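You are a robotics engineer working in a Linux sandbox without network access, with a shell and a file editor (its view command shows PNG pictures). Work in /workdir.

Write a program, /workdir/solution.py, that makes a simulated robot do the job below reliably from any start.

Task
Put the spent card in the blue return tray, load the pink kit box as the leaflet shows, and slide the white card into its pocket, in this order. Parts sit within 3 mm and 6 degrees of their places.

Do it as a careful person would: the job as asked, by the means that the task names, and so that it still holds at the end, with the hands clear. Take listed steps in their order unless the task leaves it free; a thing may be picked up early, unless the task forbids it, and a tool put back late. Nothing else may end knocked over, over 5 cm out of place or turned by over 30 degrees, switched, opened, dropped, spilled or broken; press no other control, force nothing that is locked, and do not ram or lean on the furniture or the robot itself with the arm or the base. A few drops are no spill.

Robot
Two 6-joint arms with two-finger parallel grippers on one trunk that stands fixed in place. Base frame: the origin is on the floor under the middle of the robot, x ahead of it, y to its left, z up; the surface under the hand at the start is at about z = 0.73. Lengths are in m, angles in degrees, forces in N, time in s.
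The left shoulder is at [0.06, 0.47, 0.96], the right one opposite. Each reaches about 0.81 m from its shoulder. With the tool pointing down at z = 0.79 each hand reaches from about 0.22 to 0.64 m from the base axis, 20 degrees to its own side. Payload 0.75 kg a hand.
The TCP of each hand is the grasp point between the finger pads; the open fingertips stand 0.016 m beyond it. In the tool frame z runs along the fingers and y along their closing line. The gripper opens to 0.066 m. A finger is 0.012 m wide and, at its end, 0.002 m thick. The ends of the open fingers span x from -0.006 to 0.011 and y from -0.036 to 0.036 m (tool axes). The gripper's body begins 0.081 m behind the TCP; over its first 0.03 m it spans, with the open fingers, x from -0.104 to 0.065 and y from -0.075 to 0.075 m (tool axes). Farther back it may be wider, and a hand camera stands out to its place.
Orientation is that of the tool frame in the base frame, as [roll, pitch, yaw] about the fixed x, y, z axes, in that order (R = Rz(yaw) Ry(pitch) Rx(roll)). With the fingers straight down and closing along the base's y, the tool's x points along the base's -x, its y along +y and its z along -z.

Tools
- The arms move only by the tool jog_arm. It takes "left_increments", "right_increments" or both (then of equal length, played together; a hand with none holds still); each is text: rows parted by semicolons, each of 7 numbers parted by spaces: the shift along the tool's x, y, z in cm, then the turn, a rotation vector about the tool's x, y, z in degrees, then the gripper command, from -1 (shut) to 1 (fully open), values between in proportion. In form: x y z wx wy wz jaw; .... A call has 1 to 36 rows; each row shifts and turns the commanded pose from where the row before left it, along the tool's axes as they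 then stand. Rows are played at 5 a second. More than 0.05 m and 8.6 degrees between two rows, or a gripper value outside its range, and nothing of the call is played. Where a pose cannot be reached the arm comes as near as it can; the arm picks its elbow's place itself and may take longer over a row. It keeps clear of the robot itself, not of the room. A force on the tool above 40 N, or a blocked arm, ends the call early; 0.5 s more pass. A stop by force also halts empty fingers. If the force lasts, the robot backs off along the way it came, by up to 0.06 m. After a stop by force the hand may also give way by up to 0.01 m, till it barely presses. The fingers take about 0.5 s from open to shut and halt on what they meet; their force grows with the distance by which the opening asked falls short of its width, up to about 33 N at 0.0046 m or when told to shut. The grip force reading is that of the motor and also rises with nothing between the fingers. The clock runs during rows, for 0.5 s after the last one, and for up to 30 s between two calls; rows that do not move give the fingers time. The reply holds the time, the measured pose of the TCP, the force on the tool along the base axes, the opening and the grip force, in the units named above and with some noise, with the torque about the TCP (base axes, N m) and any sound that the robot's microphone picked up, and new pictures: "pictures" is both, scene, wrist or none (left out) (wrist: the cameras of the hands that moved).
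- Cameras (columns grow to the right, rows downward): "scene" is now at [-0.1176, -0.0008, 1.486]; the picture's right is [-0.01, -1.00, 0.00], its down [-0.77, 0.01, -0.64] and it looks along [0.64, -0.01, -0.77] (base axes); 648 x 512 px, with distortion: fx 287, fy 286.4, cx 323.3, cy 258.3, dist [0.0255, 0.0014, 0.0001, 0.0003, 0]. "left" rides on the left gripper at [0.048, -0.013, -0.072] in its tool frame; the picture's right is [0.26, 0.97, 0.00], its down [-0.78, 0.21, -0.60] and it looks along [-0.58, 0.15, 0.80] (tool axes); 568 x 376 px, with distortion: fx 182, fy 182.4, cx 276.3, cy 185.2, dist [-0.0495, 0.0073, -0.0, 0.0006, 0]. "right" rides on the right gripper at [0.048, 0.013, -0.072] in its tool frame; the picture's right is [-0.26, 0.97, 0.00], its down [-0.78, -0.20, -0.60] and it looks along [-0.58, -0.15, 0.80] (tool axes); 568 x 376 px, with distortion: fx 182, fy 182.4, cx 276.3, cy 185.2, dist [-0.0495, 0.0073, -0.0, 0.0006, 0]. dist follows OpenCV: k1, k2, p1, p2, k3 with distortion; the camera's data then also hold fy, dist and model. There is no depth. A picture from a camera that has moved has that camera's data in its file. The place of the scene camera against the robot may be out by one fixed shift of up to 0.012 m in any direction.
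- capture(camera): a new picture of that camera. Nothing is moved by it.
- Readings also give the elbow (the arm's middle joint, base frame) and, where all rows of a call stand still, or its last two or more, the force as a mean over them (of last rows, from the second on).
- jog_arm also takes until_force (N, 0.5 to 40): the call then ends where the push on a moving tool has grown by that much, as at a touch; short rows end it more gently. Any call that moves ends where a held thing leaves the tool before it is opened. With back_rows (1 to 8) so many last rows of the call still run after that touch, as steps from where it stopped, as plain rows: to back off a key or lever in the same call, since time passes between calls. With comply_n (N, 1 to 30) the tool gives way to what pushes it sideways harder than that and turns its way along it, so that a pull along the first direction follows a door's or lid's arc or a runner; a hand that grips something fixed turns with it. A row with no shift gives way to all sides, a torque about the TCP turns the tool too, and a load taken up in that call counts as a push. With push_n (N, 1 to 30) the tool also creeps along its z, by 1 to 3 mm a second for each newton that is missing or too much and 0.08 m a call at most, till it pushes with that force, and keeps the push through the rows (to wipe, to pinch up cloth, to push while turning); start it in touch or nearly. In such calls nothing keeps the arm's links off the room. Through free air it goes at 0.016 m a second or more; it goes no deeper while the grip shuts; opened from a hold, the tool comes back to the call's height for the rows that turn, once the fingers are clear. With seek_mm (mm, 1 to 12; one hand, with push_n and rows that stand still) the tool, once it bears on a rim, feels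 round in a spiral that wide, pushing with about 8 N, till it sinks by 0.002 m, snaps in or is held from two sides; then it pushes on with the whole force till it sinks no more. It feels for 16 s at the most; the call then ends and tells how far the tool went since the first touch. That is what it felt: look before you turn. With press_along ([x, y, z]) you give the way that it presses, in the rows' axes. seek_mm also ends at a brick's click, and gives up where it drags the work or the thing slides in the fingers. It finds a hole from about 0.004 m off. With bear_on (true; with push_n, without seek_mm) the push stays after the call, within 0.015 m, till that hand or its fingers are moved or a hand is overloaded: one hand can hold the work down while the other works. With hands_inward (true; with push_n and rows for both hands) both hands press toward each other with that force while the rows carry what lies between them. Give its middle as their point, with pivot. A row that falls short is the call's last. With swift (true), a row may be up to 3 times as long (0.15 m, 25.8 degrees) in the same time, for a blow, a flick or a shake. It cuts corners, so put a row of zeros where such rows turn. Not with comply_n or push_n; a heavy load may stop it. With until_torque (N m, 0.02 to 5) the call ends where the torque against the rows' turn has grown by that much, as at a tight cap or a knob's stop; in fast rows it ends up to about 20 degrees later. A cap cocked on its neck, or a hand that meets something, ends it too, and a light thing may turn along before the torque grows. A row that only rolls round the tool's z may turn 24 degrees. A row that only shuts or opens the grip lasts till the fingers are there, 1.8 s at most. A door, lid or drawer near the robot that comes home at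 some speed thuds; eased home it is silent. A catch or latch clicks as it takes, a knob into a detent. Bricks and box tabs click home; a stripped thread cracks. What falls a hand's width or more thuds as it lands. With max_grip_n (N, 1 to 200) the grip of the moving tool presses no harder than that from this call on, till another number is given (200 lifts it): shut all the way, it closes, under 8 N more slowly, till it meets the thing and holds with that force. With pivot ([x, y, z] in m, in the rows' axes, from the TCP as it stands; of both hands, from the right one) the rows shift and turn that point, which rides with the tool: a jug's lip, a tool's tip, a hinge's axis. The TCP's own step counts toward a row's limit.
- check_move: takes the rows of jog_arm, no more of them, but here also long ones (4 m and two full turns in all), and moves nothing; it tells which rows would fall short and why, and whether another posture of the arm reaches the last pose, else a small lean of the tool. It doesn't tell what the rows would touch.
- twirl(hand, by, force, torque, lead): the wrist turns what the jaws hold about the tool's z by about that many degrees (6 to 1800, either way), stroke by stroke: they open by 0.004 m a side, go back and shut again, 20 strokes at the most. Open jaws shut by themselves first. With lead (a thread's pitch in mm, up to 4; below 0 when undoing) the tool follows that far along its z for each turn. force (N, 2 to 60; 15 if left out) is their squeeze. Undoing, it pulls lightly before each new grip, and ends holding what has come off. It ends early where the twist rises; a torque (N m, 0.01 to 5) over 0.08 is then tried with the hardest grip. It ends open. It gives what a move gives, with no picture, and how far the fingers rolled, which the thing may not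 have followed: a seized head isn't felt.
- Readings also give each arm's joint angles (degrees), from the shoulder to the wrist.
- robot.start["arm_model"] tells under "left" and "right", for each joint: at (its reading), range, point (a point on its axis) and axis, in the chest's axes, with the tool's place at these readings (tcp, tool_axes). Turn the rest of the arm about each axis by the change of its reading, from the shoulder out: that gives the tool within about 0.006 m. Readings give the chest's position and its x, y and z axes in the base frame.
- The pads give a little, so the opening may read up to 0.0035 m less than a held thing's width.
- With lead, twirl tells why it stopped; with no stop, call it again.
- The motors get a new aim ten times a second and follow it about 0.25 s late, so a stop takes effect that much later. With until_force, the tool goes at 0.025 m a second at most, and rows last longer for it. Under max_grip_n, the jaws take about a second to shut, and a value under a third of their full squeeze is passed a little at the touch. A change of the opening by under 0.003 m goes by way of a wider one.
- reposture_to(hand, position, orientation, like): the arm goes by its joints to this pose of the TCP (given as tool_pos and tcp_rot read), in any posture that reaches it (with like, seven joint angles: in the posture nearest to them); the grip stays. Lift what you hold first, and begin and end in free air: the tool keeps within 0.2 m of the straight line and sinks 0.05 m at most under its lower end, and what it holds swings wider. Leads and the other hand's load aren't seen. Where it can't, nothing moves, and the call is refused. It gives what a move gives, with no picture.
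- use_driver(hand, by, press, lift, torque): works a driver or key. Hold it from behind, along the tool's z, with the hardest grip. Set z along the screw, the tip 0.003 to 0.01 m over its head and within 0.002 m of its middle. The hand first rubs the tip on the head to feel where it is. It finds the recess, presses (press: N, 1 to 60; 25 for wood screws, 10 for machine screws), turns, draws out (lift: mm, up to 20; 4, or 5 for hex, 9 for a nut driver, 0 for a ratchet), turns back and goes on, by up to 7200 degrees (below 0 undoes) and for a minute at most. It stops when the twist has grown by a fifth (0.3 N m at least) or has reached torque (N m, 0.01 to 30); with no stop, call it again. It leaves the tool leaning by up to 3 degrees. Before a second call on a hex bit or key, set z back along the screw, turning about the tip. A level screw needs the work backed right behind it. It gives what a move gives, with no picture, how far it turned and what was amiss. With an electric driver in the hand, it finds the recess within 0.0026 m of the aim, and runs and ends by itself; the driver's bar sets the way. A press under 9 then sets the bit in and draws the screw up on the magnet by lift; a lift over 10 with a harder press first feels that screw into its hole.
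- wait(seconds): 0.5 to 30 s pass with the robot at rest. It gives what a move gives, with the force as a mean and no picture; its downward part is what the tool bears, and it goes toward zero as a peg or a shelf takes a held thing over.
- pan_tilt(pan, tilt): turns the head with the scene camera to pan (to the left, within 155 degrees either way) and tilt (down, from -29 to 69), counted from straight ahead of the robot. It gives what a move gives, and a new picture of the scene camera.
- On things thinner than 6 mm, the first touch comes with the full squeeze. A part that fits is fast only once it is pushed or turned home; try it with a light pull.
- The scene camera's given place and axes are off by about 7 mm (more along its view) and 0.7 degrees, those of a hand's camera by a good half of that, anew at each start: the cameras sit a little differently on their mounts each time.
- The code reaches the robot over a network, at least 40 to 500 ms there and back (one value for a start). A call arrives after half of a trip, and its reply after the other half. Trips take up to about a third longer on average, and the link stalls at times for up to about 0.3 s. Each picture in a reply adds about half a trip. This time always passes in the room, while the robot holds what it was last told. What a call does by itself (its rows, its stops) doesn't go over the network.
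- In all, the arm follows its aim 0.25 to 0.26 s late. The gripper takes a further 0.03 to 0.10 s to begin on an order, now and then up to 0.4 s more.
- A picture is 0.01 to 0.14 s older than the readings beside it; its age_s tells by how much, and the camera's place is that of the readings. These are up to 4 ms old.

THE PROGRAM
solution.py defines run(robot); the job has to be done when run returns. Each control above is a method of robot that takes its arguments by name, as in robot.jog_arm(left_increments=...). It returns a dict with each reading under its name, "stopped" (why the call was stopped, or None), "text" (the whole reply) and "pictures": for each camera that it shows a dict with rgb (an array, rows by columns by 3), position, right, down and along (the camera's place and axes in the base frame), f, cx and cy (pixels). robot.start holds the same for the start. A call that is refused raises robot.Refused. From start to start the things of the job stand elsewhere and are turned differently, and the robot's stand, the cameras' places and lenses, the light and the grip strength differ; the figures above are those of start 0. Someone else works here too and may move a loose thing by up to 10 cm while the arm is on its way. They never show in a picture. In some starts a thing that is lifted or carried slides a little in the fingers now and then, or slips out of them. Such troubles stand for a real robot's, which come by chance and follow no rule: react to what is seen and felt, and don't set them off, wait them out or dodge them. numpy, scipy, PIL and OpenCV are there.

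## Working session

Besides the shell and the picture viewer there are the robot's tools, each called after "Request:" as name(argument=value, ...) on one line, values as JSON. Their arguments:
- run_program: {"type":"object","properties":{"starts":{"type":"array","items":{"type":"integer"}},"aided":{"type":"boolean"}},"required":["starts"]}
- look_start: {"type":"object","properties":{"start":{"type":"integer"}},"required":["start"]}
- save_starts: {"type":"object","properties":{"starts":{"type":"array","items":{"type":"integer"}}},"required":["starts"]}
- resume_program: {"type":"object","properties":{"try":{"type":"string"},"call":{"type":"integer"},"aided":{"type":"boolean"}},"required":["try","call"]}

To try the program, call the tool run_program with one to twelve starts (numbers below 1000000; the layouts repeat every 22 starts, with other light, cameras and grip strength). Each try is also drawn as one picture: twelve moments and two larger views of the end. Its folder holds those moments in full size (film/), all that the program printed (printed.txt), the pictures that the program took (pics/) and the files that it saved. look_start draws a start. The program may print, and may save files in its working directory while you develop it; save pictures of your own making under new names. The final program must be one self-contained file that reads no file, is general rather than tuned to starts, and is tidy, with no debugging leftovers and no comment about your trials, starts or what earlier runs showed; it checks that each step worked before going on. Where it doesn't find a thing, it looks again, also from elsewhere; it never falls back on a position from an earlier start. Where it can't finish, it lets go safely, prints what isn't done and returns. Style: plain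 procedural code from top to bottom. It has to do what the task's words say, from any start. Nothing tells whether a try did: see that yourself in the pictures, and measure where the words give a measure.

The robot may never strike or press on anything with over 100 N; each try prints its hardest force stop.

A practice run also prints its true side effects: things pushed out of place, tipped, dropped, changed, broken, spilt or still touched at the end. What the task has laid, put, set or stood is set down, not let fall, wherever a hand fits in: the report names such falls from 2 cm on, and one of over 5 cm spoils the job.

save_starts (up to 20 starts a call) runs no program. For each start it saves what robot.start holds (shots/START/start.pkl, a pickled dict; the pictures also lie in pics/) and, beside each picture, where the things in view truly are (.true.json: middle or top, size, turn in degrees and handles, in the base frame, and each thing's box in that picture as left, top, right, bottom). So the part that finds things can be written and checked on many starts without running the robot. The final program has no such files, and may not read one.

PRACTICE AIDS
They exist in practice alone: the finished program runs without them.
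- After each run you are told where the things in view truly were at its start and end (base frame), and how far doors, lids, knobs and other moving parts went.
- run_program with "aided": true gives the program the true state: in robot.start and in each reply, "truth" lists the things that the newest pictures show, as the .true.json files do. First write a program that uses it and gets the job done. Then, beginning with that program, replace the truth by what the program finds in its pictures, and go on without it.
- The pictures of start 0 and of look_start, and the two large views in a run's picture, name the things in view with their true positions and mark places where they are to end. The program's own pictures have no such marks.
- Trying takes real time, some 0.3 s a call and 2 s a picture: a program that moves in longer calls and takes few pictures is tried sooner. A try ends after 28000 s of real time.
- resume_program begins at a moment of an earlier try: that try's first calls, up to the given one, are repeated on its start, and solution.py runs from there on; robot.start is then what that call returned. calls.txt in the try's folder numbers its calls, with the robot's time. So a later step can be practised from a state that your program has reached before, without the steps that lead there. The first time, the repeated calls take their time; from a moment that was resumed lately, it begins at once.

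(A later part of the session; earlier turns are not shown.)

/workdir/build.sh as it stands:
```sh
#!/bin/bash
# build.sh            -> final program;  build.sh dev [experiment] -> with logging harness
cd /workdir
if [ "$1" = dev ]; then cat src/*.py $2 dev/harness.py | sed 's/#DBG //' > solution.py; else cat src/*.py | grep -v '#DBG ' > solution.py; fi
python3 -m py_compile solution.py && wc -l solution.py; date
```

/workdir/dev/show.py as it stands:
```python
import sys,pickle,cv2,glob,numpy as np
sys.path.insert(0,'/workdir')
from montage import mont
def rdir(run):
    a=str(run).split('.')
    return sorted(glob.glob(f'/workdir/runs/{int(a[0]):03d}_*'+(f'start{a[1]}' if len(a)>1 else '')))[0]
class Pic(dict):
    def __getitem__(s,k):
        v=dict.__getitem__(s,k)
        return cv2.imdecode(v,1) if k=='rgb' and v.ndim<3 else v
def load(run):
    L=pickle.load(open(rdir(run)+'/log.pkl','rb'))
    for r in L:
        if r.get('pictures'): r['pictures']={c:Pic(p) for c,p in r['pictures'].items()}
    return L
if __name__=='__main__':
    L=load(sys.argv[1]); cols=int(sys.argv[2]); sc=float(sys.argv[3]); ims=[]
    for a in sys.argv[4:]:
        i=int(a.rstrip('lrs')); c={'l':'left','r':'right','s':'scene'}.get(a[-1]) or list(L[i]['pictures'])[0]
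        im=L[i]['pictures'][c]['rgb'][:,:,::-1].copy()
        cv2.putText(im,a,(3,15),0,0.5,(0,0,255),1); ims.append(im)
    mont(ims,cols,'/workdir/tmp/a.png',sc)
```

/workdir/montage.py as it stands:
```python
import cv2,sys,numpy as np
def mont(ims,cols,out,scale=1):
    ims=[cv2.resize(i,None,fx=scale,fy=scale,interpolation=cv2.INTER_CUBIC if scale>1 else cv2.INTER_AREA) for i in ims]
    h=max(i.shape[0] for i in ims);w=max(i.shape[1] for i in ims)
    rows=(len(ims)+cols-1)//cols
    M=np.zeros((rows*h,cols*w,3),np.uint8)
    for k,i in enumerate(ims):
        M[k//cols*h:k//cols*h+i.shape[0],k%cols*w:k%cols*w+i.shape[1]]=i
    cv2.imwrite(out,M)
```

Request:
run_program(starts=[110,111,114,115,116,118,119,121,122,124])

```text
start 110: the program ran to its end; ended at 1033 s after 597 calls; force stops 0; side effects: none; picture: runs/024_start110/film.png
truly, at the start (base frame, m): spent card middle [0.418, 0.0, 0.907], turned -90.0 degrees; blue return tray top [0.713, -0.406, 0.733], turned -120.0 degrees; divider middle [0.481, 0.429, 0.786], turned -94.0 degrees; divider middle [0.478, 0.38, 0.786], turned -94.0 degrees; flanged pin middle [0.416, -0.317, 0.759], turned 167.0 degrees; flanged pin middle [0.411, -0.538, 0.755], turned -26.0 degrees; flanged pin middle [0.519, -0.343, 0.759], turned 34.0 degrees; hex stopper middle [0.451, -0.393, 0.751], turned -12.0 degrees; hex stopper middle [0.477, -0.23, 0.747], turned 169.0 degrees; hex stopper middle [0.337, -0.468, 0.747], turned 5.0 degrees; bump stop middle [0.351, -0.205, 0.753], turned 24.0 degrees; bump stop middle [0.325, -0.342, 0.753], turned 66.0 degrees; order card middle [0.474, 0.329, 0.775], turned -4.0 degrees; picking tray middle [0.47, -0.365, 0.735], turned -90.0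 degrees; kit box middle [0.564, 0.0, 0.844], turned -90.0 degrees
truly, at the end (base frame, m): spent card middle [0.714, -0.411, 0.735], turned -115.0 degrees; blue return tray top [0.711, -0.405, 0.733], turned -120.0 degrees; divider middle [0.567, 0.056, 0.852], turned -90.0 degrees; divider middle [0.57, -0.054, 0.852], turned 90.0 degrees; flanged pin middle [0.57, 0.112, 0.849], turned -53.0 degrees; flanged pin middle [0.5, 0.111, 0.849], turned -117.0 degrees; flanged pin middle [0.64, 0.112, 0.849], turned -166.0 degrees; hex stopper middle [0.641, 0.001, 0.844], turned -90.0 degrees; hex stopper middle [0.571, 0.002, 0.844], turned 151.0 degrees; hex stopper middle [0.502, 0.001, 0.844], turned 150.0 degrees; bump stop middle [0.611, -0.109, 0.847], turned 25.0 degrees; bump stop middle [0.533, -0.108, 0.847], turned 176.0 degrees; order card middle [0.416, 0.001, 0.907], turned -90.0 degrees; slotted stand middle [0.478, 0.376, 0.745], turned -93.0 degrees; picking tray middle [0.47, -0.365, 0.735], turned -90.0 degrees
Setback: the stopper is not where it was.
Setback: the bump stop does not go in.
The job is done.

start 111: the program ran to its end; ended at 1202 s after 460 calls; force stops 0; side effects: kb buffer0 on the floor; picture: runs/024_start111/film.png
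truly, at the start (base frame, m): spent card middle [0.368, 0.05, 0.907], turned -90.0 degrees; blue return tray top [0.656, -0.356, 0.733], turned -68.0 degrees; divider middle [0.588, 0.488, 0.786], turned -105.0 degrees; divider middle [0.575, 0.44, 0.786], turned -105.0 degrees; flanged pin middle [0.428, -0.252, 0.759], turned -105.0 degrees; flanged pin middle [0.501, -0.46, 0.755], turned -17.0 degrees; flanged pin middle [0.265, -0.214, 0.755], turned -135.0 degrees; hex stopper middle [0.294, -0.277, 0.747], turned 42.0 degrees; hex stopper middle [0.407, -0.482, 0.747], turned 119.0 degrees; hex stopper middle [0.361, -0.265, 0.751], turned 126.0 degrees; bump stop middle [0.302, -0.119, 0.753], turned -41.0 degrees; bump stop middle [0.29, -0.41, 0.753], turned -39.0 degrees; order card middle [0.562, 0.391, 0.775], turned -15.0 degrees; kit box middle [0.514, 0.05, 0.844], turned -90.0 degrees; picking tray middle [0.42, -0.315, 0.735], turned -90.0 degrees
truly, at the end (base frame, m): spent card middle [0.664, -0.353, 0.735], turned 112.0 degrees; blue return tray top [0.652, -0.355, 0.733], turned -66.0 degrees; divider middle [0.588, 0.488, 0.786], turned -105.0 degrees; divider middle [0.575, 0.44, 0.786], turned -105.0 degrees; flanged pin middle [0.452, 0.162, 0.849], turned 91.0 degrees; flanged pin middle [0.522, 0.162, 0.849], turned 81.0 degrees; flanged pin middle [0.591, 0.162, 0.849], turned -15.0 degrees; hex stopper middle [0.453, 0.052, 0.844], turned 151.0 degrees; hex stopper middle [0.592, 0.053, 0.844], turned -89.0 degrees; hex stopper middle [0.523, 0.052, 0.844], turned -150.0 degrees; bump stop middle [0.4, -1.36, 0.02], turned 121.0 degrees; bump stop middle [0.562, -0.057, 0.847], turned 31.0 degrees; order card middle [0.562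, 0.391, 0.775], turned -15.0 degrees; picking tray middle [0.42, -0.315, 0.735], turned -90.0 degrees; slotted stand middle [0.575, 0.44, 0.745], turned -105.0 degrees
Setback: the pin is not where it was.
Setback: the right arm stopped in row 19 (right hand): the held thing left the tool; the commanded pose is now the measured one.
Setback: no hand can bring the bump stop to its place.
Setback: no hand can bring the bump stop to its place.
Setback: no hand can bring the bump stop to its place.
Setback: no hand can bring the bump stop to its place.
Setback: no hand can bring the bump stop to its place.
Setback: no hand can bring the bump stop to its place.
Setback: no hand can bring the bump stop to its place.
Setback: no hand can bring the bump stop to its place.
Giving up: the bump stop does not get to its place.
Not in place: bump stop, divider, divider, white card.

start 114: the program ran to its end; ended at 977 s after 537 calls; force stops 0; side effects: none; picture: runs/024_start114/film.png
truly, at the start (base frame, m): spent card middle [0.418, 0.0, 0.907], turned -90.0 degrees; blue return tray top [0.648, -0.389, 0.733], turned -85.0 degrees; divider middle [0.588, 0.435, 0.786], turned -100.0 degrees; divider middle [0.58, 0.385, 0.786], turned -100.0 degrees; flanged pin middle [0.334, -0.367, 0.755], turned -111.0 degrees; flanged pin middle [0.457, -0.239, 0.755], turned -47.0 degrees; flanged pin middle [0.513, -0.431, 0.759], turned 31.0 degrees; hex stopper middle [0.336, -0.106, 0.747], turned -149.0 degrees; hex stopper middle [0.336, -0.175, 0.747], turned 85.0 degrees; hex stopper middle [0.373, -0.243, 0.747], turned -23.0 degrees; bump stop middle [0.528, -0.365, 0.757], turned -79.0 degrees; bump stop middle [0.494, -0.52, 0.753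], turned -121.0 degrees; order card middle [0.571, 0.335, 0.775], turned -10.0 degrees; kit box middle [0.564, 0.0, 0.844], turned -90.0 degrees; picking tray middle [0.47, -0.365, 0.735], turned -90.0 degrees
truly, at the end (base frame, m): spent card middle [0.658, -0.384, 0.735], turned 94.0 degrees; blue return tray top [0.647, -0.387, 0.733], turned -84.0 degrees; divider middle [0.57, 0.055, 0.852], turned -90.0 degrees; divider middle [0.569, -0.055, 0.852], turned 90.0 degrees; flanged pin middle [0.5, 0.11, 0.849], turned 117.0 degrees; flanged pin middle [0.571, 0.11, 0.849], turned -46.0 degrees; flanged pin middle [0.64, 0.111, 0.849], turned 161.0 degrees; hex stopper middle [0.57, 0.0, 0.844], turned -149.0 degrees; hex stopper middle [0.641, 0.001, 0.844], turned -149.0 degrees; hex stopper middle [0.501, 0.001, 0.844], turned -29.0 degrees; bump stop middle [0.609, -0.111, 0.847], turned -59.0 degrees; bump stop middle [0.531, -0.11, 0.847], turned -50.0 degrees; order card middle [0.415, -0.001, 0.907], turned -90.0 degrees; picking tray middle [0.469, -0.366, 0.735], turned -90.0 degrees; slotted stand middle [0.58, 0.385, 0.745], turned -100.0 degrees
The job is done.

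start 115: the program ran to its end; ended at 1081 s after 548 calls; force stops 0; side effects: none; picture: runs/024_start115/film.png
truly, at the start (base frame, m): spent card middle [0.418, 0.05, 0.907], turned -90.0 degrees; blue return tray top [0.678, -0.361, 0.733], turned -88.0 degrees; divider middle [0.44, 0.464, 0.786], turned -62.0 degrees; divider middle [0.463, 0.42, 0.786], turned -62.0 degrees; flanged pin middle [0.342, -0.138, 0.755], turned -173.0 degrees; flanged pin middle [0.351, -0.353, 0.755], turned -168.0 degrees; flanged pin middle [0.34, -0.218, 0.755], turned -136.0 degrees; hex stopper middle [0.34, 0.104, 0.747], turned -6.0 degrees; hex stopper middle [0.419, -0.257, 0.751], turned 110.0 degrees; hex stopper middle [0.622, -0.201, 0.747], turned 85.0 degrees; bump stop middle [0.54, -0.281, 0.757], turned -73.0 degrees; bump stop middle [0.515, -0.479, 0.753], turned 15.0 degrees; order card middle [0.487, 0.375, 0.775], turned 28.0 degrees; kit box middle [0.564, 0.05, 0.844], turned -90.0 degrees; picking tray middle [0.47, -0.315, 0.735], turned -90.0 degrees
truly, at the end (base frame, m): spent card middle [0.689, -0.357, 0.735], turned -86.0 degrees; blue return tray top [0.678, -0.361, 0.733], turned -88.0 degrees; divider middle [0.572, 0.104, 0.852], turned -90.0 degrees; divider middle [0.573, -0.006, 0.852], turned -90.0 degrees; flanged pin middle [0.642, 0.158, 0.849], turned -102.0 degrees; flanged pin middle [0.504, 0.159, 0.849], turned 65.0 degrees; flanged pin middle [0.573, 0.158, 0.849], turned 32.0 degrees; hex stopper middle [0.643, 0.048, 0.844], turned -91.0 degrees; hex stopper middle [0.573, 0.049, 0.844], turned 29.0 degrees; hex stopper middle [0.503, 0.049, 0.844], turned 30.0 degrees; bump stop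 middle [0.532, -0.061, 0.847], turned -165.0 degrees; bump stop middle [0.612, -0.06, 0.847], turned 85.0 degrees; order card middle [0.418, 0.048, 0.907], turned -90.0 degrees; slotted stand middle [0.463, 0.42, 0.745], turned -62.0 degrees; picking tray middle [0.47, -0.315, 0.735], turned -90.0 degrees
Setback: the bump stop is not where it was.
The job is done.

start 116: the program ran to its end; ended at 887 s after 555 calls; force stops 0; side effects: none; picture: runs/024_start116/film.png
truly, at the start (base frame, m): spent card middle [0.368, -0.05, 0.907], turned -90.0 degrees; blue return tray top [0.623, -0.458, 0.733], turned -105.0 degrees; divider middle [0.584, 0.328, 0.786], turned -117.0 degrees; divider middle [0.561, 0.283, 0.786], turned -117.0 degrees; flanged pin middle [0.442, -0.381, 0.759], turned 11.0 degrees; flanged pin middle [0.293, -0.395, 0.755], turned 101.0 degrees; flanged pin middle [0.306, -0.223, 0.755], turned -144.0 degrees; hex stopper middle [0.282, -0.301, 0.747], turned 166.0 degrees; hex stopper middle [0.458, -0.57, 0.747], turned 86.0 degrees; hex stopper middle [0.287, -0.077, 0.747], turned 70.0 degrees; bump stop middle [0.421, -0.48, 0.757], turned -102.0 degrees; bump stop middle [0.304, -0.568, 0.753], turned -83.0 degrees; order card middle [0.538, 0.238, 0.775], turned -27.0 degrees; kit box middle [0.514, -0.05, 0.844], turned -90.0 degrees; picking tray middle [0.42, -0.415, 0.735], turned -90.0 degrees; slotted stand middle [0.561, 0.283, 0.745], turned -117.0 degrees
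truly, at the end (base frame, m): spent card middle [0.63, -0.457, 0.735], turned -105.0 degrees; blue return tray top [0.622, -0.454, 0.733], turned -105.0 degrees; divider middle [0.521, 0.006, 0.852], turned -90.0 degrees; divider middle [0.523, -0.104, 0.852], turned 90.0 degrees; flanged pin middle [0.592, 0.061, 0.849], turned -54.0 degrees; flanged pin middle [0.522, 0.061, 0.849], turned 33.0 degrees; flanged pin middle [0.453, 0.061, 0.849], turned -63.0 degrees; hex stopper middle [0.523, -0.049, 0.844], turned 91.0 degrees; hex stopper middle [0.593, -0.048, 0.844], turned 91.0 degrees; hex stopper middle [0.454, -0.049, 0.844], turned 90.0 degrees; bump stop middle [0.563, -0.159, 0.847], turned -152.0 degrees; bump stop middle [0.483, -0.159, 0.847], turned -22.0 degrees; order card middle [0.37, -0.051, 0.907], turned -90.0 degrees; picking tray middle [0.419, -0.414, 0.735], turned -90.0 degrees; return tray middle [0.622, -0.454, 0.752], turned -105.0 degrees
Setback: the right arm finds no clear way.
Setback: the right arm finds no clear way.
Setback: the right arm finds no clear way.
Setback: the right arm finds no clear way.
Setback: the right arm finds no clear way.
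Setback: the right arm finds no clear way.
Setback: the right arm finds no clear way.
Setback: the right arm finds no clear way.
Setback: the stopper is not seated.
The job is done.

start 118: the program ran to its end; ended at 1074 s after 674 calls; force stops 0; side effects: none; picture: runs/024_start118/film.png
truly, at the start (base frame, m): spent card middle [0.368, -0.05, 0.907], turned -90.0 degrees; blue return tray top [0.632, -0.448, 0.733], turned -73.0 degrees; divider middle [0.498, 0.348, 0.786], turned -68.0 degrees; divider middle [0.517, 0.302, 0.786], turned -68.0 degrees; flanged pin middle [0.301, -0.35, 0.755], turned 136.0 degrees; flanged pin middle [0.302, -0.136, 0.755], turned -30.0 degrees; flanged pin middle [0.327, -0.574, 0.755], turned -142.0 degrees; hex stopper middle [0.415, -0.353, 0.751], turned -72.0 degrees; hex stopper middle [0.401, -0.508, 0.751], turned 7.0 degrees; hex stopper middle [0.295, -0.234, 0.747], turned 9.0 degrees; bump stop middle [0.454, -0.415, 0.757], turned -160.0 degrees; bump stop middle [0.411, -0.278, 0.753], turned -94.0 degrees; order card middle [0.535, 0.255, 0.775], turned 22.0 degrees; scrap tray middle [0.465, 0.775, 0.752], turned -90.0 degrees; picking tray middle [0.424, -0.419, 0.735], turned -89.0 degrees; slotted stand middle [0.517, 0.302, 0.745], turned -68.0 degrees
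truly, at the end (base frame, m): spent card middle [0.636, -0.439, 0.735], turned 106.0 degrees; blue return tray top [0.629, -0.451, 0.733], turned -73.0 degrees; divider middle [0.52, 0.007, 0.852], turned -90.0 degrees; divider middle [0.521, -0.103, 0.852], turned 90.0 degrees; flanged pin middle [0.591, 0.061, 0.849], turned 57.0 degrees; flanged pin middle [0.452, 0.061, 0.849], turned 90.0 degrees; flanged pin middle [0.521, 0.061, 0.849], turned -161.0 degrees; hex stopper middle [0.592, -0.047, 0.844], turned -89.0 degrees; hex stopper middle [0.523, -0.048, 0.844], turned -30.0 degrees; hex stopper middle [0.452, -0.049, 0.844], turned 151.0 degrees; bump stop middle [0.563, -0.158, 0.847], turned -160.0 degrees; bump stop middle [0.484, -0.158, 0.847], turned 96.0 degrees; order card middle [0.367, -0.051, 0.907], turned -90.0 degrees; picking tray middle [0.424, -0.418, 0.735], turned -89.0 degrees; slotted stand middle [0.516, 0.302, 0.745], turned -68.0 degrees; return tray middle [0.629, -0.451, 0.752], turned -73.0 degrees
Setback: the stopper does not go in.
Setback: the stopper does not go in.
The job is done.

start 119: the program ran to its end; ended at 1255 s after 460 calls; force stops 0; side effects: none; picture: runs/024_start119/film.png
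truly, at the start (base frame, m): spent card middle [0.368, 0.05, 0.907], turned -90.0 degrees; blue return tray top [0.616, -0.315, 0.733], turned -101.0 degrees; divider middle [0.425, 0.443, 0.786], turned -66.0 degrees; divider middle [0.446, 0.397, 0.786], turned -66.0 degrees; flanged pin middle [0.458, -0.192, 0.755], turned -25.0 degrees; flanged pin middle [0.417, -0.372, 0.759], turned -7.0 degrees; flanged pin middle [0.284, -0.311, 0.755], turned 161.0 degrees; hex stopper middle [0.415, -0.315, 0.751], turned -32.0 degrees; hex stopper middle [0.461, -0.259, 0.751], turned -89.0 degrees; hex stopper middle [0.6, -0.484, 0.747], turned -104.0 degrees; bump stop middle [0.478, -0.315, 0.757], turned -79.0 degrees; bump stop middle [0.324, -0.479, 0.753], turned -16.0 degrees; order card middle [0.466, 0.351, 0.775], turned 24.0 degrees; kit box middle [0.514, 0.05, 0.844], turned -90.0 degrees; picking tray middle [0.42, -0.315, 0.735], turned -90.0 degrees; return tray middle [0.616, -0.315, 0.752], turned -101.0 degrees
truly, at the end (base frame, m): spent card middle [0.631, -0.314, 0.735], turned -102.0 degrees; blue return tray top [0.616, -0.315, 0.733], turned -102.0 degrees; divider middle [0.425, 0.443, 0.786], turned -66.0 degrees; divider middle [0.446, 0.397, 0.786], turned -66.0 degrees; flanged pin middle [0.51, 0.161, 0.849], turned -85.0 degrees; flanged pin middle [0.58, 0.162, 0.849], turned 53.0 degrees; flanged pin middle [0.426, 0.182, 0.846], turned -142.0 degrees; hex stopper middle [0.415, -0.315, 0.751], turned -32.0 degrees; hex stopper middle [0.461, -0.259, 0.751], turned -89.0 degrees; hex stopper middle [0.6, -0.484, 0.747], turned -104.0 degrees; bump stop middle [0.478, -0.315, 0.757], turned -79.0 degrees; bump stop middle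 [0.324, -0.479, 0.753], turned -16.0 degrees; order card middle [0.466, 0.351, 0.775], turned 24.0 degrees; slotted stand middle [0.446, 0.397, 0.745], turned -66.0 degrees; picking tray middle [0.42, -0.315, 0.735], turned -90.0 degrees
Setback: the left arm stopped in row 14 (left hand): the held thing left the tool; the commanded pose is now the measured one.
Setback: the pin does not show in the left hand.
Setback: the pin does not go in.
Setback: the pin does not show in the left hand.
Setback: the pin does not show in the left hand.
Setback: no hand can bring the pin to its place.
Setback: no hand can bring the pin to its place.
Setback: no hand can bring the pin to its place.
Setback: no hand can bring the pin to its place.
Setback: no hand can bring the pin to its place.
Setback: no hand can bring the pin to its place.
Setback: the left arm finds no clear way.
Setback: the left arm finds no clear way.
Setback: no hand can bring the pin to its place.
Giving up: the pin does not get to its place.
Not in place: pin, stopper, stopper, stopper, bump stop, bump stop, divider, divider, white card.

start 121: the program ran to its end; ended at 1338 s after 645 calls; force stops 0; side effects: none; picture: runs/024_start121/film.png
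truly, at the start (base frame, m): spent card middle [0.368, 0.05, 0.907], turned -90.0 degrees; blue return tray top [0.693, -0.328, 0.733], turned -70.0 degrees; divider middle [0.411, 0.46, 0.786], turned -89.0 degrees; divider middle [0.412, 0.41, 0.786], turned -89.0 degrees; flanged pin middle [0.285, -0.414, 0.755], turned -46.0 degrees; flanged pin middle [0.285, -0.317, 0.755], turned 50.0 degrees; flanged pin middle [0.404, -0.19, 0.755], turned -67.0 degrees; hex stopper middle [0.313, -0.029, 0.747], turned -70.0 degrees; hex stopper middle [0.366, -0.462, 0.747], turned 124.0 degrees; hex stopper middle [0.4, -0.367, 0.751], turned 145.0 degrees; bump stop middle [0.542, -0.428, 0.753], turned 105.0 degrees; bump stop middle [0.408, -0.253, 0.757], turned 146.0 degrees; order card middle [0.414, 0.36, 0.775], turned 1.0 degrees; kit box middle [0.514, 0.05, 0.844], turned -90.0 degrees; picking tray middle [0.42, -0.315, 0.735], turned -90.0 degrees
truly, at the end (base frame, m): spent card middle [0.699, -0.323, 0.735], turned 106.0 degrees; blue return tray top [0.692, -0.328, 0.733], turned -70.0 degrees; divider middle [0.52, 0.106, 0.852], turned -90.0 degrees; divider middle [0.52, -0.005, 0.852], turned -90.0 degrees; flanged pin middle [0.521, 0.162, 0.849], turned -36.0 degrees; flanged pin middle [0.591, 0.161, 0.849], turned 49.0 degrees; flanged pin middle [0.452, 0.16, 0.849], turned -96.0 degrees; hex stopper middle [0.452, 0.051, 0.844], turned 32.0 degrees; hex stopper middle [0.521, 0.05, 0.844], turned -91.0 degrees; hex stopper middle [0.591, 0.052, 0.844], turned 30.0 degrees; bump stop middle [0.561, -0.059, 0.847], turned -157.0 degrees; bump stop middle [0.481, -0.059, 0.847], turned 176.0 degrees; order card middle [0.366, 0.05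, 0.907], turned -90.0 degrees; slotted stand middle [0.412, 0.41, 0.745], turned -89.0 degrees; picking tray middle [0.42, -0.315, 0.735], turned -90.0 degrees
Setback: the left arm stopped in row 19 (left hand): the held thing left the tool; the commanded pose is now the measured one.
Setback: the stopper is not where it was.
Setback: the right arm stopped in row 10 (right hand): the held thing left the tool; the commanded pose is now the measured one.
Setback: the right arm stopped in row 9 (right hand): the held thing left the tool; the commanded pose is now the measured one.
The job is done.

start 122: the program ran to its end; ended at 1021 s after 575 calls; force stops 0; side effects: none; picture: runs/024_start122/film.png
truly, at the start (base frame, m): spent card middle [0.418, 0.0, 0.907], turned -90.0 degrees; blue return tray top [0.705, -0.391, 0.733], turned -107.0 degrees; divider middle [0.456, 0.417, 0.786], turned -83.0 degrees; divider middle [0.462, 0.368, 0.786], turned -83.0 degrees; flanged pin middle [0.336, -0.235, 0.755], turned 49.0 degrees; flanged pin middle [0.338, -0.309, 0.755], turned 145.0 degrees; flanged pin middle [0.502, -0.233, 0.755], turned -135.0 degrees; hex stopper middle [0.361, -0.022, 0.747], turned -62.0 degrees; hex stopper middle [0.335, -0.369, 0.747], turned 116.0 degrees; hex stopper middle [0.552, -0.53, 0.747], turned 70.0 degrees; bump stop middle [0.539, -0.412, 0.757], turned 92.0 degrees; bump stop middle [0.48, -0.326, 0.757], turned -71.0 degrees; order card middle [0.469, 0.318, 0.775], turned 7.0 degrees; picking tray middle [0.47, -0.365, 0.735], turned -90.0 degrees; kit box middle [0.564, 0.0, 0.844], turned -90.0 degrees; return tray middle [0.705, -0.391, 0.752], turned -107.0 degrees
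truly, at the end (base frame, m): spent card middle [0.722, -0.391, 0.735], turned -107.0 degrees; blue return tray top [0.707, -0.391, 0.733], turned -107.0 degrees; divider middle [0.571, 0.055, 0.852], turned 90.0 degrees; divider middle [0.571, -0.055, 0.852], turned 90.0 degrees; flanged pin middle [0.571, 0.11, 0.849], turned 166.0 degrees; flanged pin middle [0.64, 0.11, 0.849], turned -35.0 degrees; flanged pin middle [0.5, 0.111, 0.849], turned -165.0 degrees; hex stopper middle [0.571, 0.0, 0.844], turned -90.0 degrees; hex stopper middle [0.501, 0.001, 0.844], turned 90.0 degrees; hex stopper middle [0.64, 0.001, 0.844], turned -149.0 degrees; bump stop middle [0.611, -0.11, 0.847], turned -18.0 degrees; bump stop middle [0.531, -0.109, 0.847], turned -81.0 degrees; order card middle [0.416, 0.001, 0.907], turned -90.0 degrees; slotted stand middle [0.462, 0.368, 0.745], turned -83.0 degrees; picking tray middle [0.472, -0.365, 0.735], turned -90.0 degrees
Setback: the left arm stopped in row 10 (left hand): the held thing left the tool; the commanded pose is now the measured one.
The job is done.

start 124: the program ran to its end; ended at 1276 s after 720 calls; force stops 0; side effects: none; picture: runs/024_start124/film.png
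truly, at the start (base frame, m): spent card middle [0.418, 0.0, 0.907], turned -90.0 degrees; blue return tray top [0.665, -0.378, 0.733], turned -89.0 degrees; divider middle [0.447, 0.425, 0.786], turned -78.0 degrees; divider middle [0.457, 0.376, 0.786], turned -78.0 degrees; flanged pin middle [0.35, -0.032, 0.755], turned -67.0 degrees; flanged pin middle [0.344, -0.153, 0.755], turned 134.0 degrees; flanged pin middle [0.541, -0.347, 0.759], turned 42.0 degrees; hex stopper middle [0.437, -0.234, 0.747], turned -61.0 degrees; hex stopper middle [0.396, -0.367, 0.751], turned -139.0 degrees; hex stopper middle [0.367, -0.515, 0.747], turned -65.0 degrees; bump stop middle [0.552, -0.503, 0.753], turned 166.0 degrees; bump stop middle [0.313, -0.398, 0.753], turned -68.0 degrees; order card middle [0.468, 0.326, 0.775], turned 12.0 degrees; kit box middle [0.564, 0.0, 0.844], turned -90.0 degrees; picking tray middle [0.47, -0.365, 0.735], turned -90.0 degrees; slotted stand middle [0.457, 0.376, 0.745], turned -78.0 degrees
truly, at the end (base frame, m): spent card middle [0.675, -0.38, 0.735], turned -86.0 degrees; blue return tray top [0.665, -0.378, 0.733], turned -89.0 degrees; divider middle [0.571, 0.055, 0.852], turned 90.0 degrees; divider middle [0.573, -0.055, 0.852], turned 90.0 degrees; flanged pin middle [0.571, 0.111, 0.849], turned -27.0 degrees; flanged pin middle [0.641, 0.111, 0.849], turned -165.0 degrees; flanged pin middle [0.502, 0.11, 0.849], turned 123.0 degrees; hex stopper middle [0.572, 0.0, 0.844], turned -91.0 degrees; hex stopper middle [0.642, 0.0, 0.844], turned 150.0 degrees; hex stopper middle [0.502, 0.0, 0.844], turned 92.0 degrees; bump stop middle [0.612, -0.11, 0.847], turned 117.0 degrees; bump stop middle [0.533, -0.11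, 0.847], turned -128.0 degrees; order card middle [0.466, 0.352, 0.761], turned 14.0 degrees; slotted stand middle [0.457, 0.376, 0.745], turned -78.0 degrees; picking tray middle [0.469, -0.365, 0.735], turned -90.0 degrees
Setback: the white card does not go in.
Setback: the white card has turned in the fingers.
Setback: no hand can bring the white card to its place.
Setback: no hand can bring the white card to its place.
Setback: no hand can bring the white card to its place.
Setback: the white card has turned in the fingers.
Setback: no hand can bring the white card to its place.
Setback: no hand can bring the white card to its place.
Setback: no hand can bring the white card to its place.
Giving up: the white card does not get to its place.
Not in place: white card.
```

```bash
cd /workdir; ls runs/024_start111 runs/024_start111/pics | head -20; ls runs/024_start111/pics | wc -l; head -c 1500 runs/024_start111/calls.txt; echo; grep -n "left the tool" runs/024_start*/calls.txt | cut -c1-200; cat dev/off.py; cat dev/drops.py
```

```text
runs/024_start111:
calls.txt
film
film.png
pics
printed.txt
solution.py

runs/024_start111/pics:
000_left.json
000_left.png
000_right.json
000_right.png
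000_scene.json
000_scene.png
001_right.json
001_right.png
002_left.json
002_left.png
009_scene.json
396
1 0.1 s capture
2 0.2 s capture
3 1.1 s reposture_to
4 5.3 s jog_arm
5 6.1 s reposture_to
6 11.1 s jog_arm
7 12.3 s pan_tilt
8 19.0 s jog_arm
9 19.1 s capture
10 22.3 s jog_arm
11 22.4 s capture
12 25.8 s jog_arm
13 25.9 s capture
14 28.9 s jog_arm
15 29.0 s capture
16 31.3 s jog_arm
17 31.4 s capture
18 35.2 s jog_arm
19 35.3 s capture
20 40.6 s jog_arm
21 45.9 s jog_arm
22 46.0 s capture
23 49.2 s jog_arm
24 49.3 s capture
25 52.5 s jog_arm
26 52.5 s capture
27 55.8 s jog_arm
28 55.8 s capture
29 58.2 s jog_arm
30 58.3 s capture
31 62.0 s jog_arm
32 62.1 s capture
33 66.7 s jog_arm
34 66.8 s capture
35 71.4 s jog_arm
36 71.4 s capture
37 74.4 s jog_arm
38 74.5 s capture
39 90.0 s jog_arm
40 90.1 s capture
41 94.7 s jog_arm
42 94.8 s capture
43 98.0 s jog_arm
44 98.0 s capture
45 102.8 s jog_arm
46 102.9 s capture
47 106.5 s jog_arm
48 106.5 s capture
49 109.9 s jog_arm
50 110.0 s capture
51 114.2 s jog_arm
52 114.3 s capture
53 118.5 s jog_arm
54 118.5 s capture
55 121.5 s jog_arm
56 121.6 s capture
57 126.0 s jog_arm
58 126.1 s capture
59 142.8 s jog_arm
60 142.9 s capture
61 144.2 s jog_arm
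62 144.3 s capture
63 146.0 s jog_arm
64 147.6 s jog_arm
65 150.0 s jog_arm
66 150.1 s capture
67 150.2 s capture
68 158.9 s jog_arm
69 161.1 s jog_arm
70 161.2 s capture
71 161.5 s capture
72 161.6 s capture
73 164.4 s jog_arm
74 164.5 s capture
75 164.6 s capture
76 167.6 s jog_arm
77 169.0 s jog_arm
78 170.2 s jog_arm
79 171.8 s jog_arm
80 174.0 s jog_arm
81 176.0 s jog_arm
82 178.4
"""offline helpers: load a run's log into the solution's state"""
import sys,glob,pickle,types,numpy as np,cv2
sys.path.insert(0,'/workdir'); sys.path.insert(0,'/workdir/dev')
from show import load,rdir
from montage import mont
S=types.ModuleType('S')
exec(compile(''.join(open(f).read() for f in sorted(glob.glob('/workdir/src/*.py'))).replace('#DBG ',''),'SRC','exec'),S.__dict__)
S.dbg=print; S.world['res']=(0,0)
S.fmt=lambda P:'(%.1f %.1f %.1f | yaw %.1f lean %.1f)'%(*(P[:3,3]*1e3),S.yaw_of(P),S.lean_of(P))
globals().update({k:v for k,v in S.__dict__.items() if not k.startswith('__')})
np.set_printoptions(suppress=True,linewidth=200,precision=2)
def state(L,i,calfrom=None):
    r=L[i]; c=L[calfrom if calfrom is not None else min(i+1,len(L)-1)]
    S.world.update(base=c["base"],head=c["head"],unseen=0,setbacks=0)
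    for h in HANDS:
        S.arms[h]=dict(shoulder=np.array([0.06,0.47*SIDE[h],0.96]),cal=c['cal'][h][0].copy(),mount=c['cal'][h][1],held=None,sights=[],settled=True,jaw=1.,prior=c["cal"][h][0].copy(),doubt=np.diag((CAL_SPREAD*.1)**2),lag=np.zeros((2,6)))
    for k in range(i+1):
        if 'left_tool_pos' in L[k] or 'right_tool_pos' in L[k]: note(L[k])
    S.things[:]=[dict(t) for t in r.get('things',[])]
    for t in S.things:
        if t['at']=='hand': S.arms[t['hand']]['held']=t
def getview(L,i,cam,calfrom=None):
    state(L,i,calfrom); p=L[i]['pictures'][cam]; p=dict(p,rgb=p['rgb'])
    if cam=='scene': return as_view(p,S.world['head'])
    v=as_view(p,tool_of(cam)@mount_of(cam))
    for s in finger_solids(S.arms[cam]['width']): blank(v,v['free'],apply(inverse(mount_of(cam)),s))
    blank_arm(v,OTHER[cam])
    return dict(v,hand=cam,q=S.arms[cam]['q'])
def rectify(v,origin,ex,ey,xr,yr,ppm=5000,grid=.01,gamma=1):
    xs=np.arange(*xr,1/ppm); ys=np.arange(*yr,1/ppm)[::-1]
    P=np.array(origin)+xs[None,:,None]*np.array(ex)+ys[:,None,None]*np.array(ey)
    uv=pixels(v,P).astype(np.float32)
    im=cv2.remap(v['rgb'],uv[...,0],uv[...,1],cv2.INTER_CUBIC)[:,:,::-1]
    im=(255*(im/255.)**gamma).astype(np.uint8).copy()
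    for x in np.arange(np.ceil(xr[0]/grid)*grid,xr[1],grid):
        u=int((x-xr[0])*ppm); cv2.putText(im,'%d'%round(x*1e3),(u-8,12),0,.4,(0,255,0),1)
        for y in np.arange(np.ceil(yr[0]/grid)*grid,yr[1],grid):
            w=int((yr[1]-y)*ppm); cv2.circle(im,(u,w),1,(0,255,0),-1); cv2.putText(im,'%d'%round(y*1e3),(0,w+4),0,.4,(0,255,0),1)
    return im
def crop(v,centre,half=50,sc=6,pts=(),gamma=1):
    c=np.round(centre).astype(int); M=np.array([[sc,0,-(c[0]-half)*sc],[0,sc,-(c[1]-half)*sc]],float)
    im=cv2.warpAffine(v['rgb'][:,:,::-1],M,(2*half*sc,2*half*sc),flags=cv2.INTER_CUBIC)
    im=(255*(im/255.)**gamma).astype(np.uint8).copy()
    for k,P in enumerate(pts):
        for u in np.array(P).reshape(-1,2): cv2.circle(im,tuple(np.clip(M@[*u,1],-9999,9999).round().astype(int)),1,((0,0,255),(0,255,0),(255,100,0),(0,255,255))[k%4],-1)
    return im
def save(ims,cols,sc=1,name='a'): mont(ims,cols,f'/workdir/tmp/{name}.png',sc)
def truths(L,i=0):
    T0={}
    for t in L[i]['truth']: T0.setdefault(t['name'],[]).append(t)
    return T0
import sys,glob,pickle,os,numpy as np
lo=int(sys.argv[1])
for d in sorted(glob.glob('/workdir/runs/*')):
    if int(os.path.basename(d)[:3])<lo or not os.path.exists(d+'/log.pkl'): continue
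    try: L=pickle.load(open(d+'/log.pkl','rb'))
    except Exception as e: continue
    ev=[]; n=0; prev=None
    for i,r in enumerate(L):
        held=[t for t in r.get('things',[]) if t['at']=='hand']
        k=(held[0]['kind'],held[0]['hand']) if held else None
        if k and k!=prev: n+=1
        prev=k
        txt=r.get('text','')
        if 'left the tool' in txt or 'thud' in txt: ev.append('%d %s %s%s'%(i,k,r['tag'][12:26],' thud'*('thud' in txt)))
    print(os.path.basename(d),'carries',n,ev)
```

View /workdir/runs/024_start111/film.png

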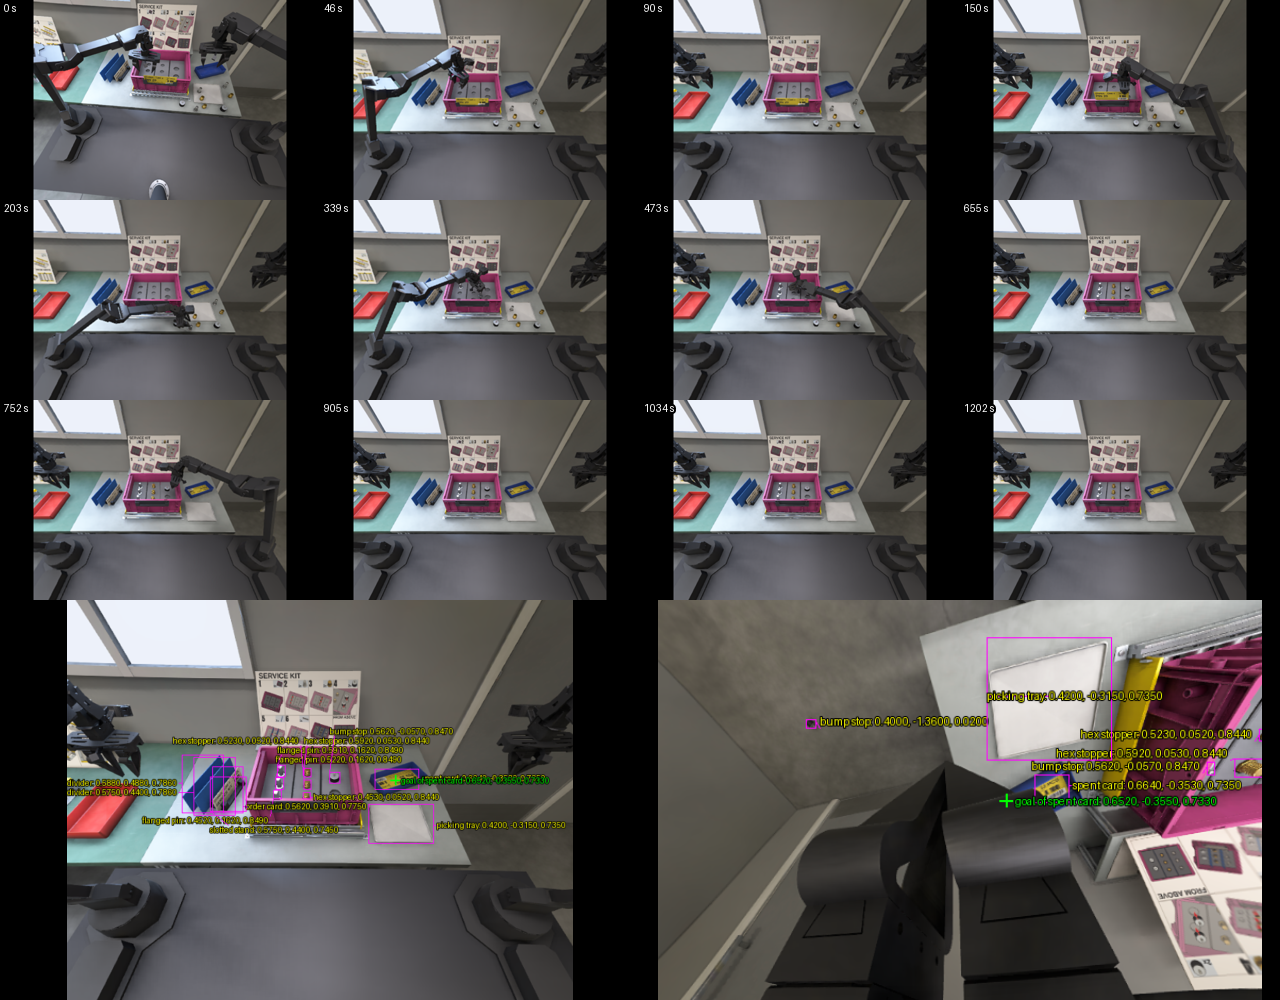

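```bash
cd /workdir
./build.sh dev
```

```text
2196 solution.py
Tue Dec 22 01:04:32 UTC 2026
```

Request:
run_program(starts=[111,119,124,116,118], aided=true)

```text
start 111: the program ran to its end; ended at 1064 s after 587 calls; force stops 0; side effects: none; picture: runs/025_start111/film.png
truly, at the start (base frame, m): spent card middle [0.368, 0.05, 0.907], turned -90.0 degrees; blue return tray top [0.656, -0.356, 0.733], turned -68.0 degrees; divider middle [0.588, 0.488, 0.786], turned -105.0 degrees; divider middle [0.575, 0.44, 0.786], turned -105.0 degrees; flanged pin middle [0.428, -0.252, 0.759], turned -105.0 degrees; flanged pin middle [0.501, -0.46, 0.755], turned -17.0 degrees; flanged pin middle [0.265, -0.214, 0.755], turned -135.0 degrees; hex stopper middle [0.294, -0.277, 0.747], turned 42.0 degrees; hex stopper middle [0.407, -0.482, 0.747], turned 119.0 degrees; hex stopper middle [0.361, -0.265, 0.751], turned 126.0 degrees; bump stop middle [0.302, -0.119, 0.753], turned -41.0 degrees; bump stop middle [0.29, -0.41, 0.753], turned -39.0 degrees; order card middle [0.562, 0.391, 0.775], turned -15.0 degrees; kit box middle [0.514, 0.05, 0.844], turned -90.0 degrees; picking tray middle [0.42, -0.315, 0.735], turned -90.0 degrees
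truly, at the end (base frame, m): spent card middle [0.661, -0.352, 0.735], turned 114.0 degrees; blue return tray top [0.65, -0.357, 0.733], turned -65.0 degrees; divider middle [0.522, -0.004, 0.852], turned -90.0 degrees; divider middle [0.525, 0.106, 0.852], turned -90.0 degrees; flanged pin middle [0.456, 0.161, 0.849], turned 94.0 degrees; flanged pin middle [0.526, 0.16, 0.849], turned 124.0 degrees; flanged pin middle [0.595, 0.159, 0.849], turned 5.0 degrees; hex stopper middle [0.454, 0.052, 0.844], turned 151.0 degrees; hex stopper middle [0.595, 0.05, 0.844], turned -90.0 degrees; hex stopper middle [0.524, 0.051, 0.844], turned -151.0 degrees; bump stop middle [0.484, -0.059, 0.847], turned -51.0 degrees; bump stop middle [0.564, -0.059, 0.847], turned 33.0 degrees; order card middle [0.369, 0.051, 0.907], turned -90.0 degrees; picking tray middle [0.42, -0.315, 0.735], turned -90.0 degrees; slotted stand middle [0.575, 0.44, 0.745], turned -105.0 degrees

start 119: the program ran to its end; ended at 1166 s after 631 calls; force stops 0; side effects: none; picture: runs/025_start119/film.png
truly, at the start (base frame, m): spent card middle [0.368, 0.05, 0.907], turned -90.0 degrees; blue return tray top [0.616, -0.315, 0.733], turned -101.0 degrees; divider middle [0.425, 0.443, 0.786], turned -66.0 degrees; divider middle [0.446, 0.397, 0.786], turned -66.0 degrees; flanged pin middle [0.458, -0.192, 0.755], turned -25.0 degrees; flanged pin middle [0.417, -0.372, 0.759], turned -7.0 degrees; flanged pin middle [0.284, -0.311, 0.755], turned 161.0 degrees; hex stopper middle [0.415, -0.315, 0.751], turned -32.0 degrees; hex stopper middle [0.461, -0.259, 0.751], turned -89.0 degrees; hex stopper middle [0.6, -0.484, 0.747], turned -104.0 degrees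; bump stop middle [0.478, -0.315, 0.757], turned -79.0 degrees; bump stop middle [0.324, -0.479, 0.753], turned -16.0 degrees; order card middle [0.466, 0.351, 0.775], turned 24.0 degrees; kit box middle [0.514, 0.05, 0.844], turned -90.0 degrees; picking tray middle [0.42, -0.315, 0.735], turned -90.0 degrees; return tray middle [0.616, -0.315, 0.752], turned -101.0 degrees
truly, at the end (base frame, m): spent card middle [0.631, -0.312, 0.735], turned -101.0 degrees; blue return tray top [0.616, -0.315, 0.733], turned -102.0 degrees; divider middle [0.523, 0.106, 0.852], turned -90.0 degrees; divider middle [0.523, -0.004, 0.852], turned -90.0 degrees; flanged pin middle [0.452, 0.162, 0.849], turned -60.0 degrees; flanged pin middle [0.593, 0.163, 0.849], turned 15.0 degrees; flanged pin middle [0.524, 0.163, 0.849], turned -146.0 degrees; hex stopper middle [0.454, 0.052, 0.844], turned -33.0 degrees; hex stopper middle [0.593, 0.053, 0.844], turned -151.0 degrees; hex stopper middle [0.524, 0.052, 0.844], turned -149.0 degrees; bump stop middle [0.563, -0.057, 0.847], turned -160.0 degrees; bump stop middle [0.483, -0.056, 0.847], turned -56.0 degrees; order card middle [0.368, 0.051, 0.907], turned -90.0 degrees; slotted stand middle [0.446, 0.397, 0.745], turned -66.0 degrees; picking tray middle [0.422, -0.315, 0.735], turned -90.0 degrees

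start 124: the program ran to its end; ended at 1261 s after 709 calls; force stops 0; side effects: none; picture: runs/025_start124/film.png
truly, at the start (base frame, m): spent card middle [0.418, 0.0, 0.907], turned -90.0 degrees; blue return tray top [0.665, -0.378, 0.733], turned -89.0 degrees; divider middle [0.447, 0.425, 0.786], turned -78.0 degrees; divider middle [0.457, 0.376, 0.786], turned -78.0 degrees; flanged pin middle [0.35, -0.032, 0.755], turned -67.0 degrees; flanged pin middle [0.344, -0.153, 0.755], turned 134.0 degrees; flanged pin middle [0.541, -0.347, 0.759], turned 42.0 degrees; hex stopper middle [0.437, -0.234, 0.747], turned -61.0 degrees; hex stopper middle [0.396, -0.367, 0.751], turned -139.0 degrees; hex stopper middle [0.367, -0.515, 0.747], turned -65.0 degrees; bump stop middle [0.552, -0.503, 0.753], turned 166.0 degrees; bump stop middle [0.313, -0.398, 0.753], turned -68.0 degrees; order card middle [0.468, 0.326, 0.775], turned 12.0 degrees; kit box middle [0.564, 0.0, 0.844], turned -90.0 degrees; picking tray middle [0.47, -0.365, 0.735], turned -90.0 degrees; slotted stand middle [0.457, 0.376, 0.745], turned -78.0 degrees
truly, at the end (base frame, m): spent card middle [0.675, -0.379, 0.735], turned -86.0 degrees; blue return tray top [0.665, -0.378, 0.733], turned -89.0 degrees; divider middle [0.569, 0.055, 0.852], turned 90.0 degrees; divider middle [0.571, -0.055, 0.852], turned 90.0 degrees; flanged pin middle [0.57, 0.111, 0.849], turned -50.0 degrees; flanged pin middle [0.641, 0.111, 0.849], turned -166.0 degrees; flanged pin middle [0.5, 0.11, 0.849], turned 129.0 degrees; hex stopper middle [0.571, 0.0, 0.844], turned -91.0 degrees; hex stopper middle [0.641, -0.001, 0.844], turned 149.0 degrees; hex stopper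 middle [0.501, 0.0, 0.844], turned 91.0 degrees; bump stop middle [0.611, -0.109, 0.847], turned 117.0 degrees; bump stop middle [0.531, -0.109, 0.847], turned -127.0 degrees; order card middle [0.416, -0.001, 0.907], turned -90.0 degrees; slotted stand middle [0.457, 0.376, 0.745], turned -78.0 degrees; picking tray middle [0.47, -0.365, 0.735], turned -90.0 degrees

start 116: the program ran to its end; ended at 885 s after 588 calls; force stops 0; side effects: none; picture: runs/025_start116/film.png
truly, at the start (base frame, m): spent card middle [0.368, -0.05, 0.907], turned -90.0 degrees; blue return tray top [0.623, -0.458, 0.733], turned -105.0 degrees; divider middle [0.584, 0.328, 0.786], turned -117.0 degrees; divider middle [0.561, 0.283, 0.786], turned -117.0 degrees; flanged pin middle [0.442, -0.381, 0.759], turned 11.0 degrees; flanged pin middle [0.293, -0.395, 0.755], turned 101.0 degrees; flanged pin middle [0.306, -0.223, 0.755], turned -144.0 degrees; hex stopper middle [0.282, -0.301, 0.747], turned 166.0 degrees; hex stopper middle [0.458, -0.57, 0.747], turned 86.0 degrees; hex stopper middle [0.287, -0.077, 0.747], turned 70.0 degrees; bump stop middle [0.421, -0.48, 0.757], turned -102.0 degrees; bump stop middle [0.304, -0.568, 0.753], turned -83.0 degrees; order card middle [0.538, 0.238, 0.775], turned -27.0 degrees; kit box middle [0.514, -0.05, 0.844], turned -90.0 degrees; picking tray middle [0.42, -0.415, 0.735], turned -90.0 degrees; slotted stand middle [0.561, 0.283, 0.745], turned -117.0 degrees
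truly, at the end (base frame, m): spent card middle [0.63, -0.458, 0.735], turned -106.0 degrees; blue return tray top [0.622, -0.456, 0.733], turned -105.0 degrees; divider middle [0.519, 0.004, 0.852], turned -90.0 degrees; divider middle [0.519, -0.106, 0.852], turned 90.0 degrees; flanged pin middle [0.589, 0.058, 0.849], turned -54.0 degrees; flanged pin middle [0.519, 0.059, 0.849], turned 40.0 degrees; flanged pin middle [0.449, 0.057, 0.849], turned -57.0 degrees; hex stopper middle [0.52, -0.051, 0.844], turned 89.0 degrees; hex stopper middle [0.589, -0.051, 0.844], turned 91.0 degrees; hex stopper middle [0.45, -0.051, 0.844], turned -149.0 degrees; bump stop middle [0.559, -0.161, 0.847], turned -14.0 degrees; bump stop middle [0.479, -0.162, 0.847], turned -23.0 degrees; order card middle [0.364, -0.053, 0.907], turned -90.0 degrees; picking tray middle [0.42, -0.414, 0.735], turned -90.0 degrees; return tray middle [0.622, -0.456, 0.752], turned -105.0 degrees

start 118: the program ran to its end; ended at 860 s after 522 calls; force stops 0; side effects: none; picture: runs/025_start118/film.png
truly, at the start (base frame, m): spent card middle [0.368, -0.05, 0.907], turned -90.0 degrees; blue return tray top [0.632, -0.448, 0.733], turned -73.0 degrees; divider middle [0.498, 0.348, 0.786], turned -68.0 degrees; divider middle [0.517, 0.302, 0.786], turned -68.0 degrees; flanged pin middle [0.301, -0.35, 0.755], turned 136.0 degrees; flanged pin middle [0.302, -0.136, 0.755], turned -30.0 degrees; flanged pin middle [0.327, -0.574, 0.755], turned -142.0 degrees; hex stopper middle [0.415, -0.353, 0.751], turned -72.0 degrees; hex stopper middle [0.401, -0.508, 0.751], turned 7.0 degrees; hex stopper middle [0.295, -0.234, 0.747], turned 9.0 degrees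; bump stop middle [0.454, -0.415, 0.757], turned -160.0 degrees; bump stop middle [0.411, -0.278, 0.753], turned -94.0 degrees; order card middle [0.535, 0.255, 0.775], turned 22.0 degrees; scrap tray middle [0.465, 0.775, 0.752], turned -90.0 degrees; picking tray middle [0.424, -0.419, 0.735], turned -89.0 degrees; slotted stand middle [0.517, 0.302, 0.745], turned -68.0 degrees
truly, at the end (base frame, m): spent card middle [0.635, -0.441, 0.735], turned 106.0 degrees; blue return tray top [0.629, -0.452, 0.733], turned -73.0 degrees; divider middle [0.521, -0.104, 0.852], turned 90.0 degrees; divider middle [0.52, 0.006, 0.852], turned -90.0 degrees; flanged pin middle [0.591, 0.061, 0.849], turned 37.0 degrees; flanged pin middle [0.45, 0.06, 0.849], turned 80.0 degrees; flanged pin middle [0.521, 0.061, 0.849], turned -162.0 degrees; hex stopper middle [0.521, -0.049, 0.844], turned -91.0 degrees; hex stopper middle [0.592, -0.049, 0.844], turned -30.0 degrees; hex stopper middle [0.452, -0.049, 0.844], turned 150.0 degrees; bump stop middle [0.561, -0.16, 0.847], turned -160.0 degrees; bump stop middle [0.481, -0.16, 0.847], turned 95.0 degrees; order card middle [0.366, -0.051, 0.907], turned -90.0 degrees; picking tray middle [0.424, -0.419, 0.735], turned -89.0 degrees; slotted stand middle [0.516, 0.303, 0.745], turned -68.0 degrees; return tray middle [0.629, -0.452, 0.752], turned -73.0 degrees
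```

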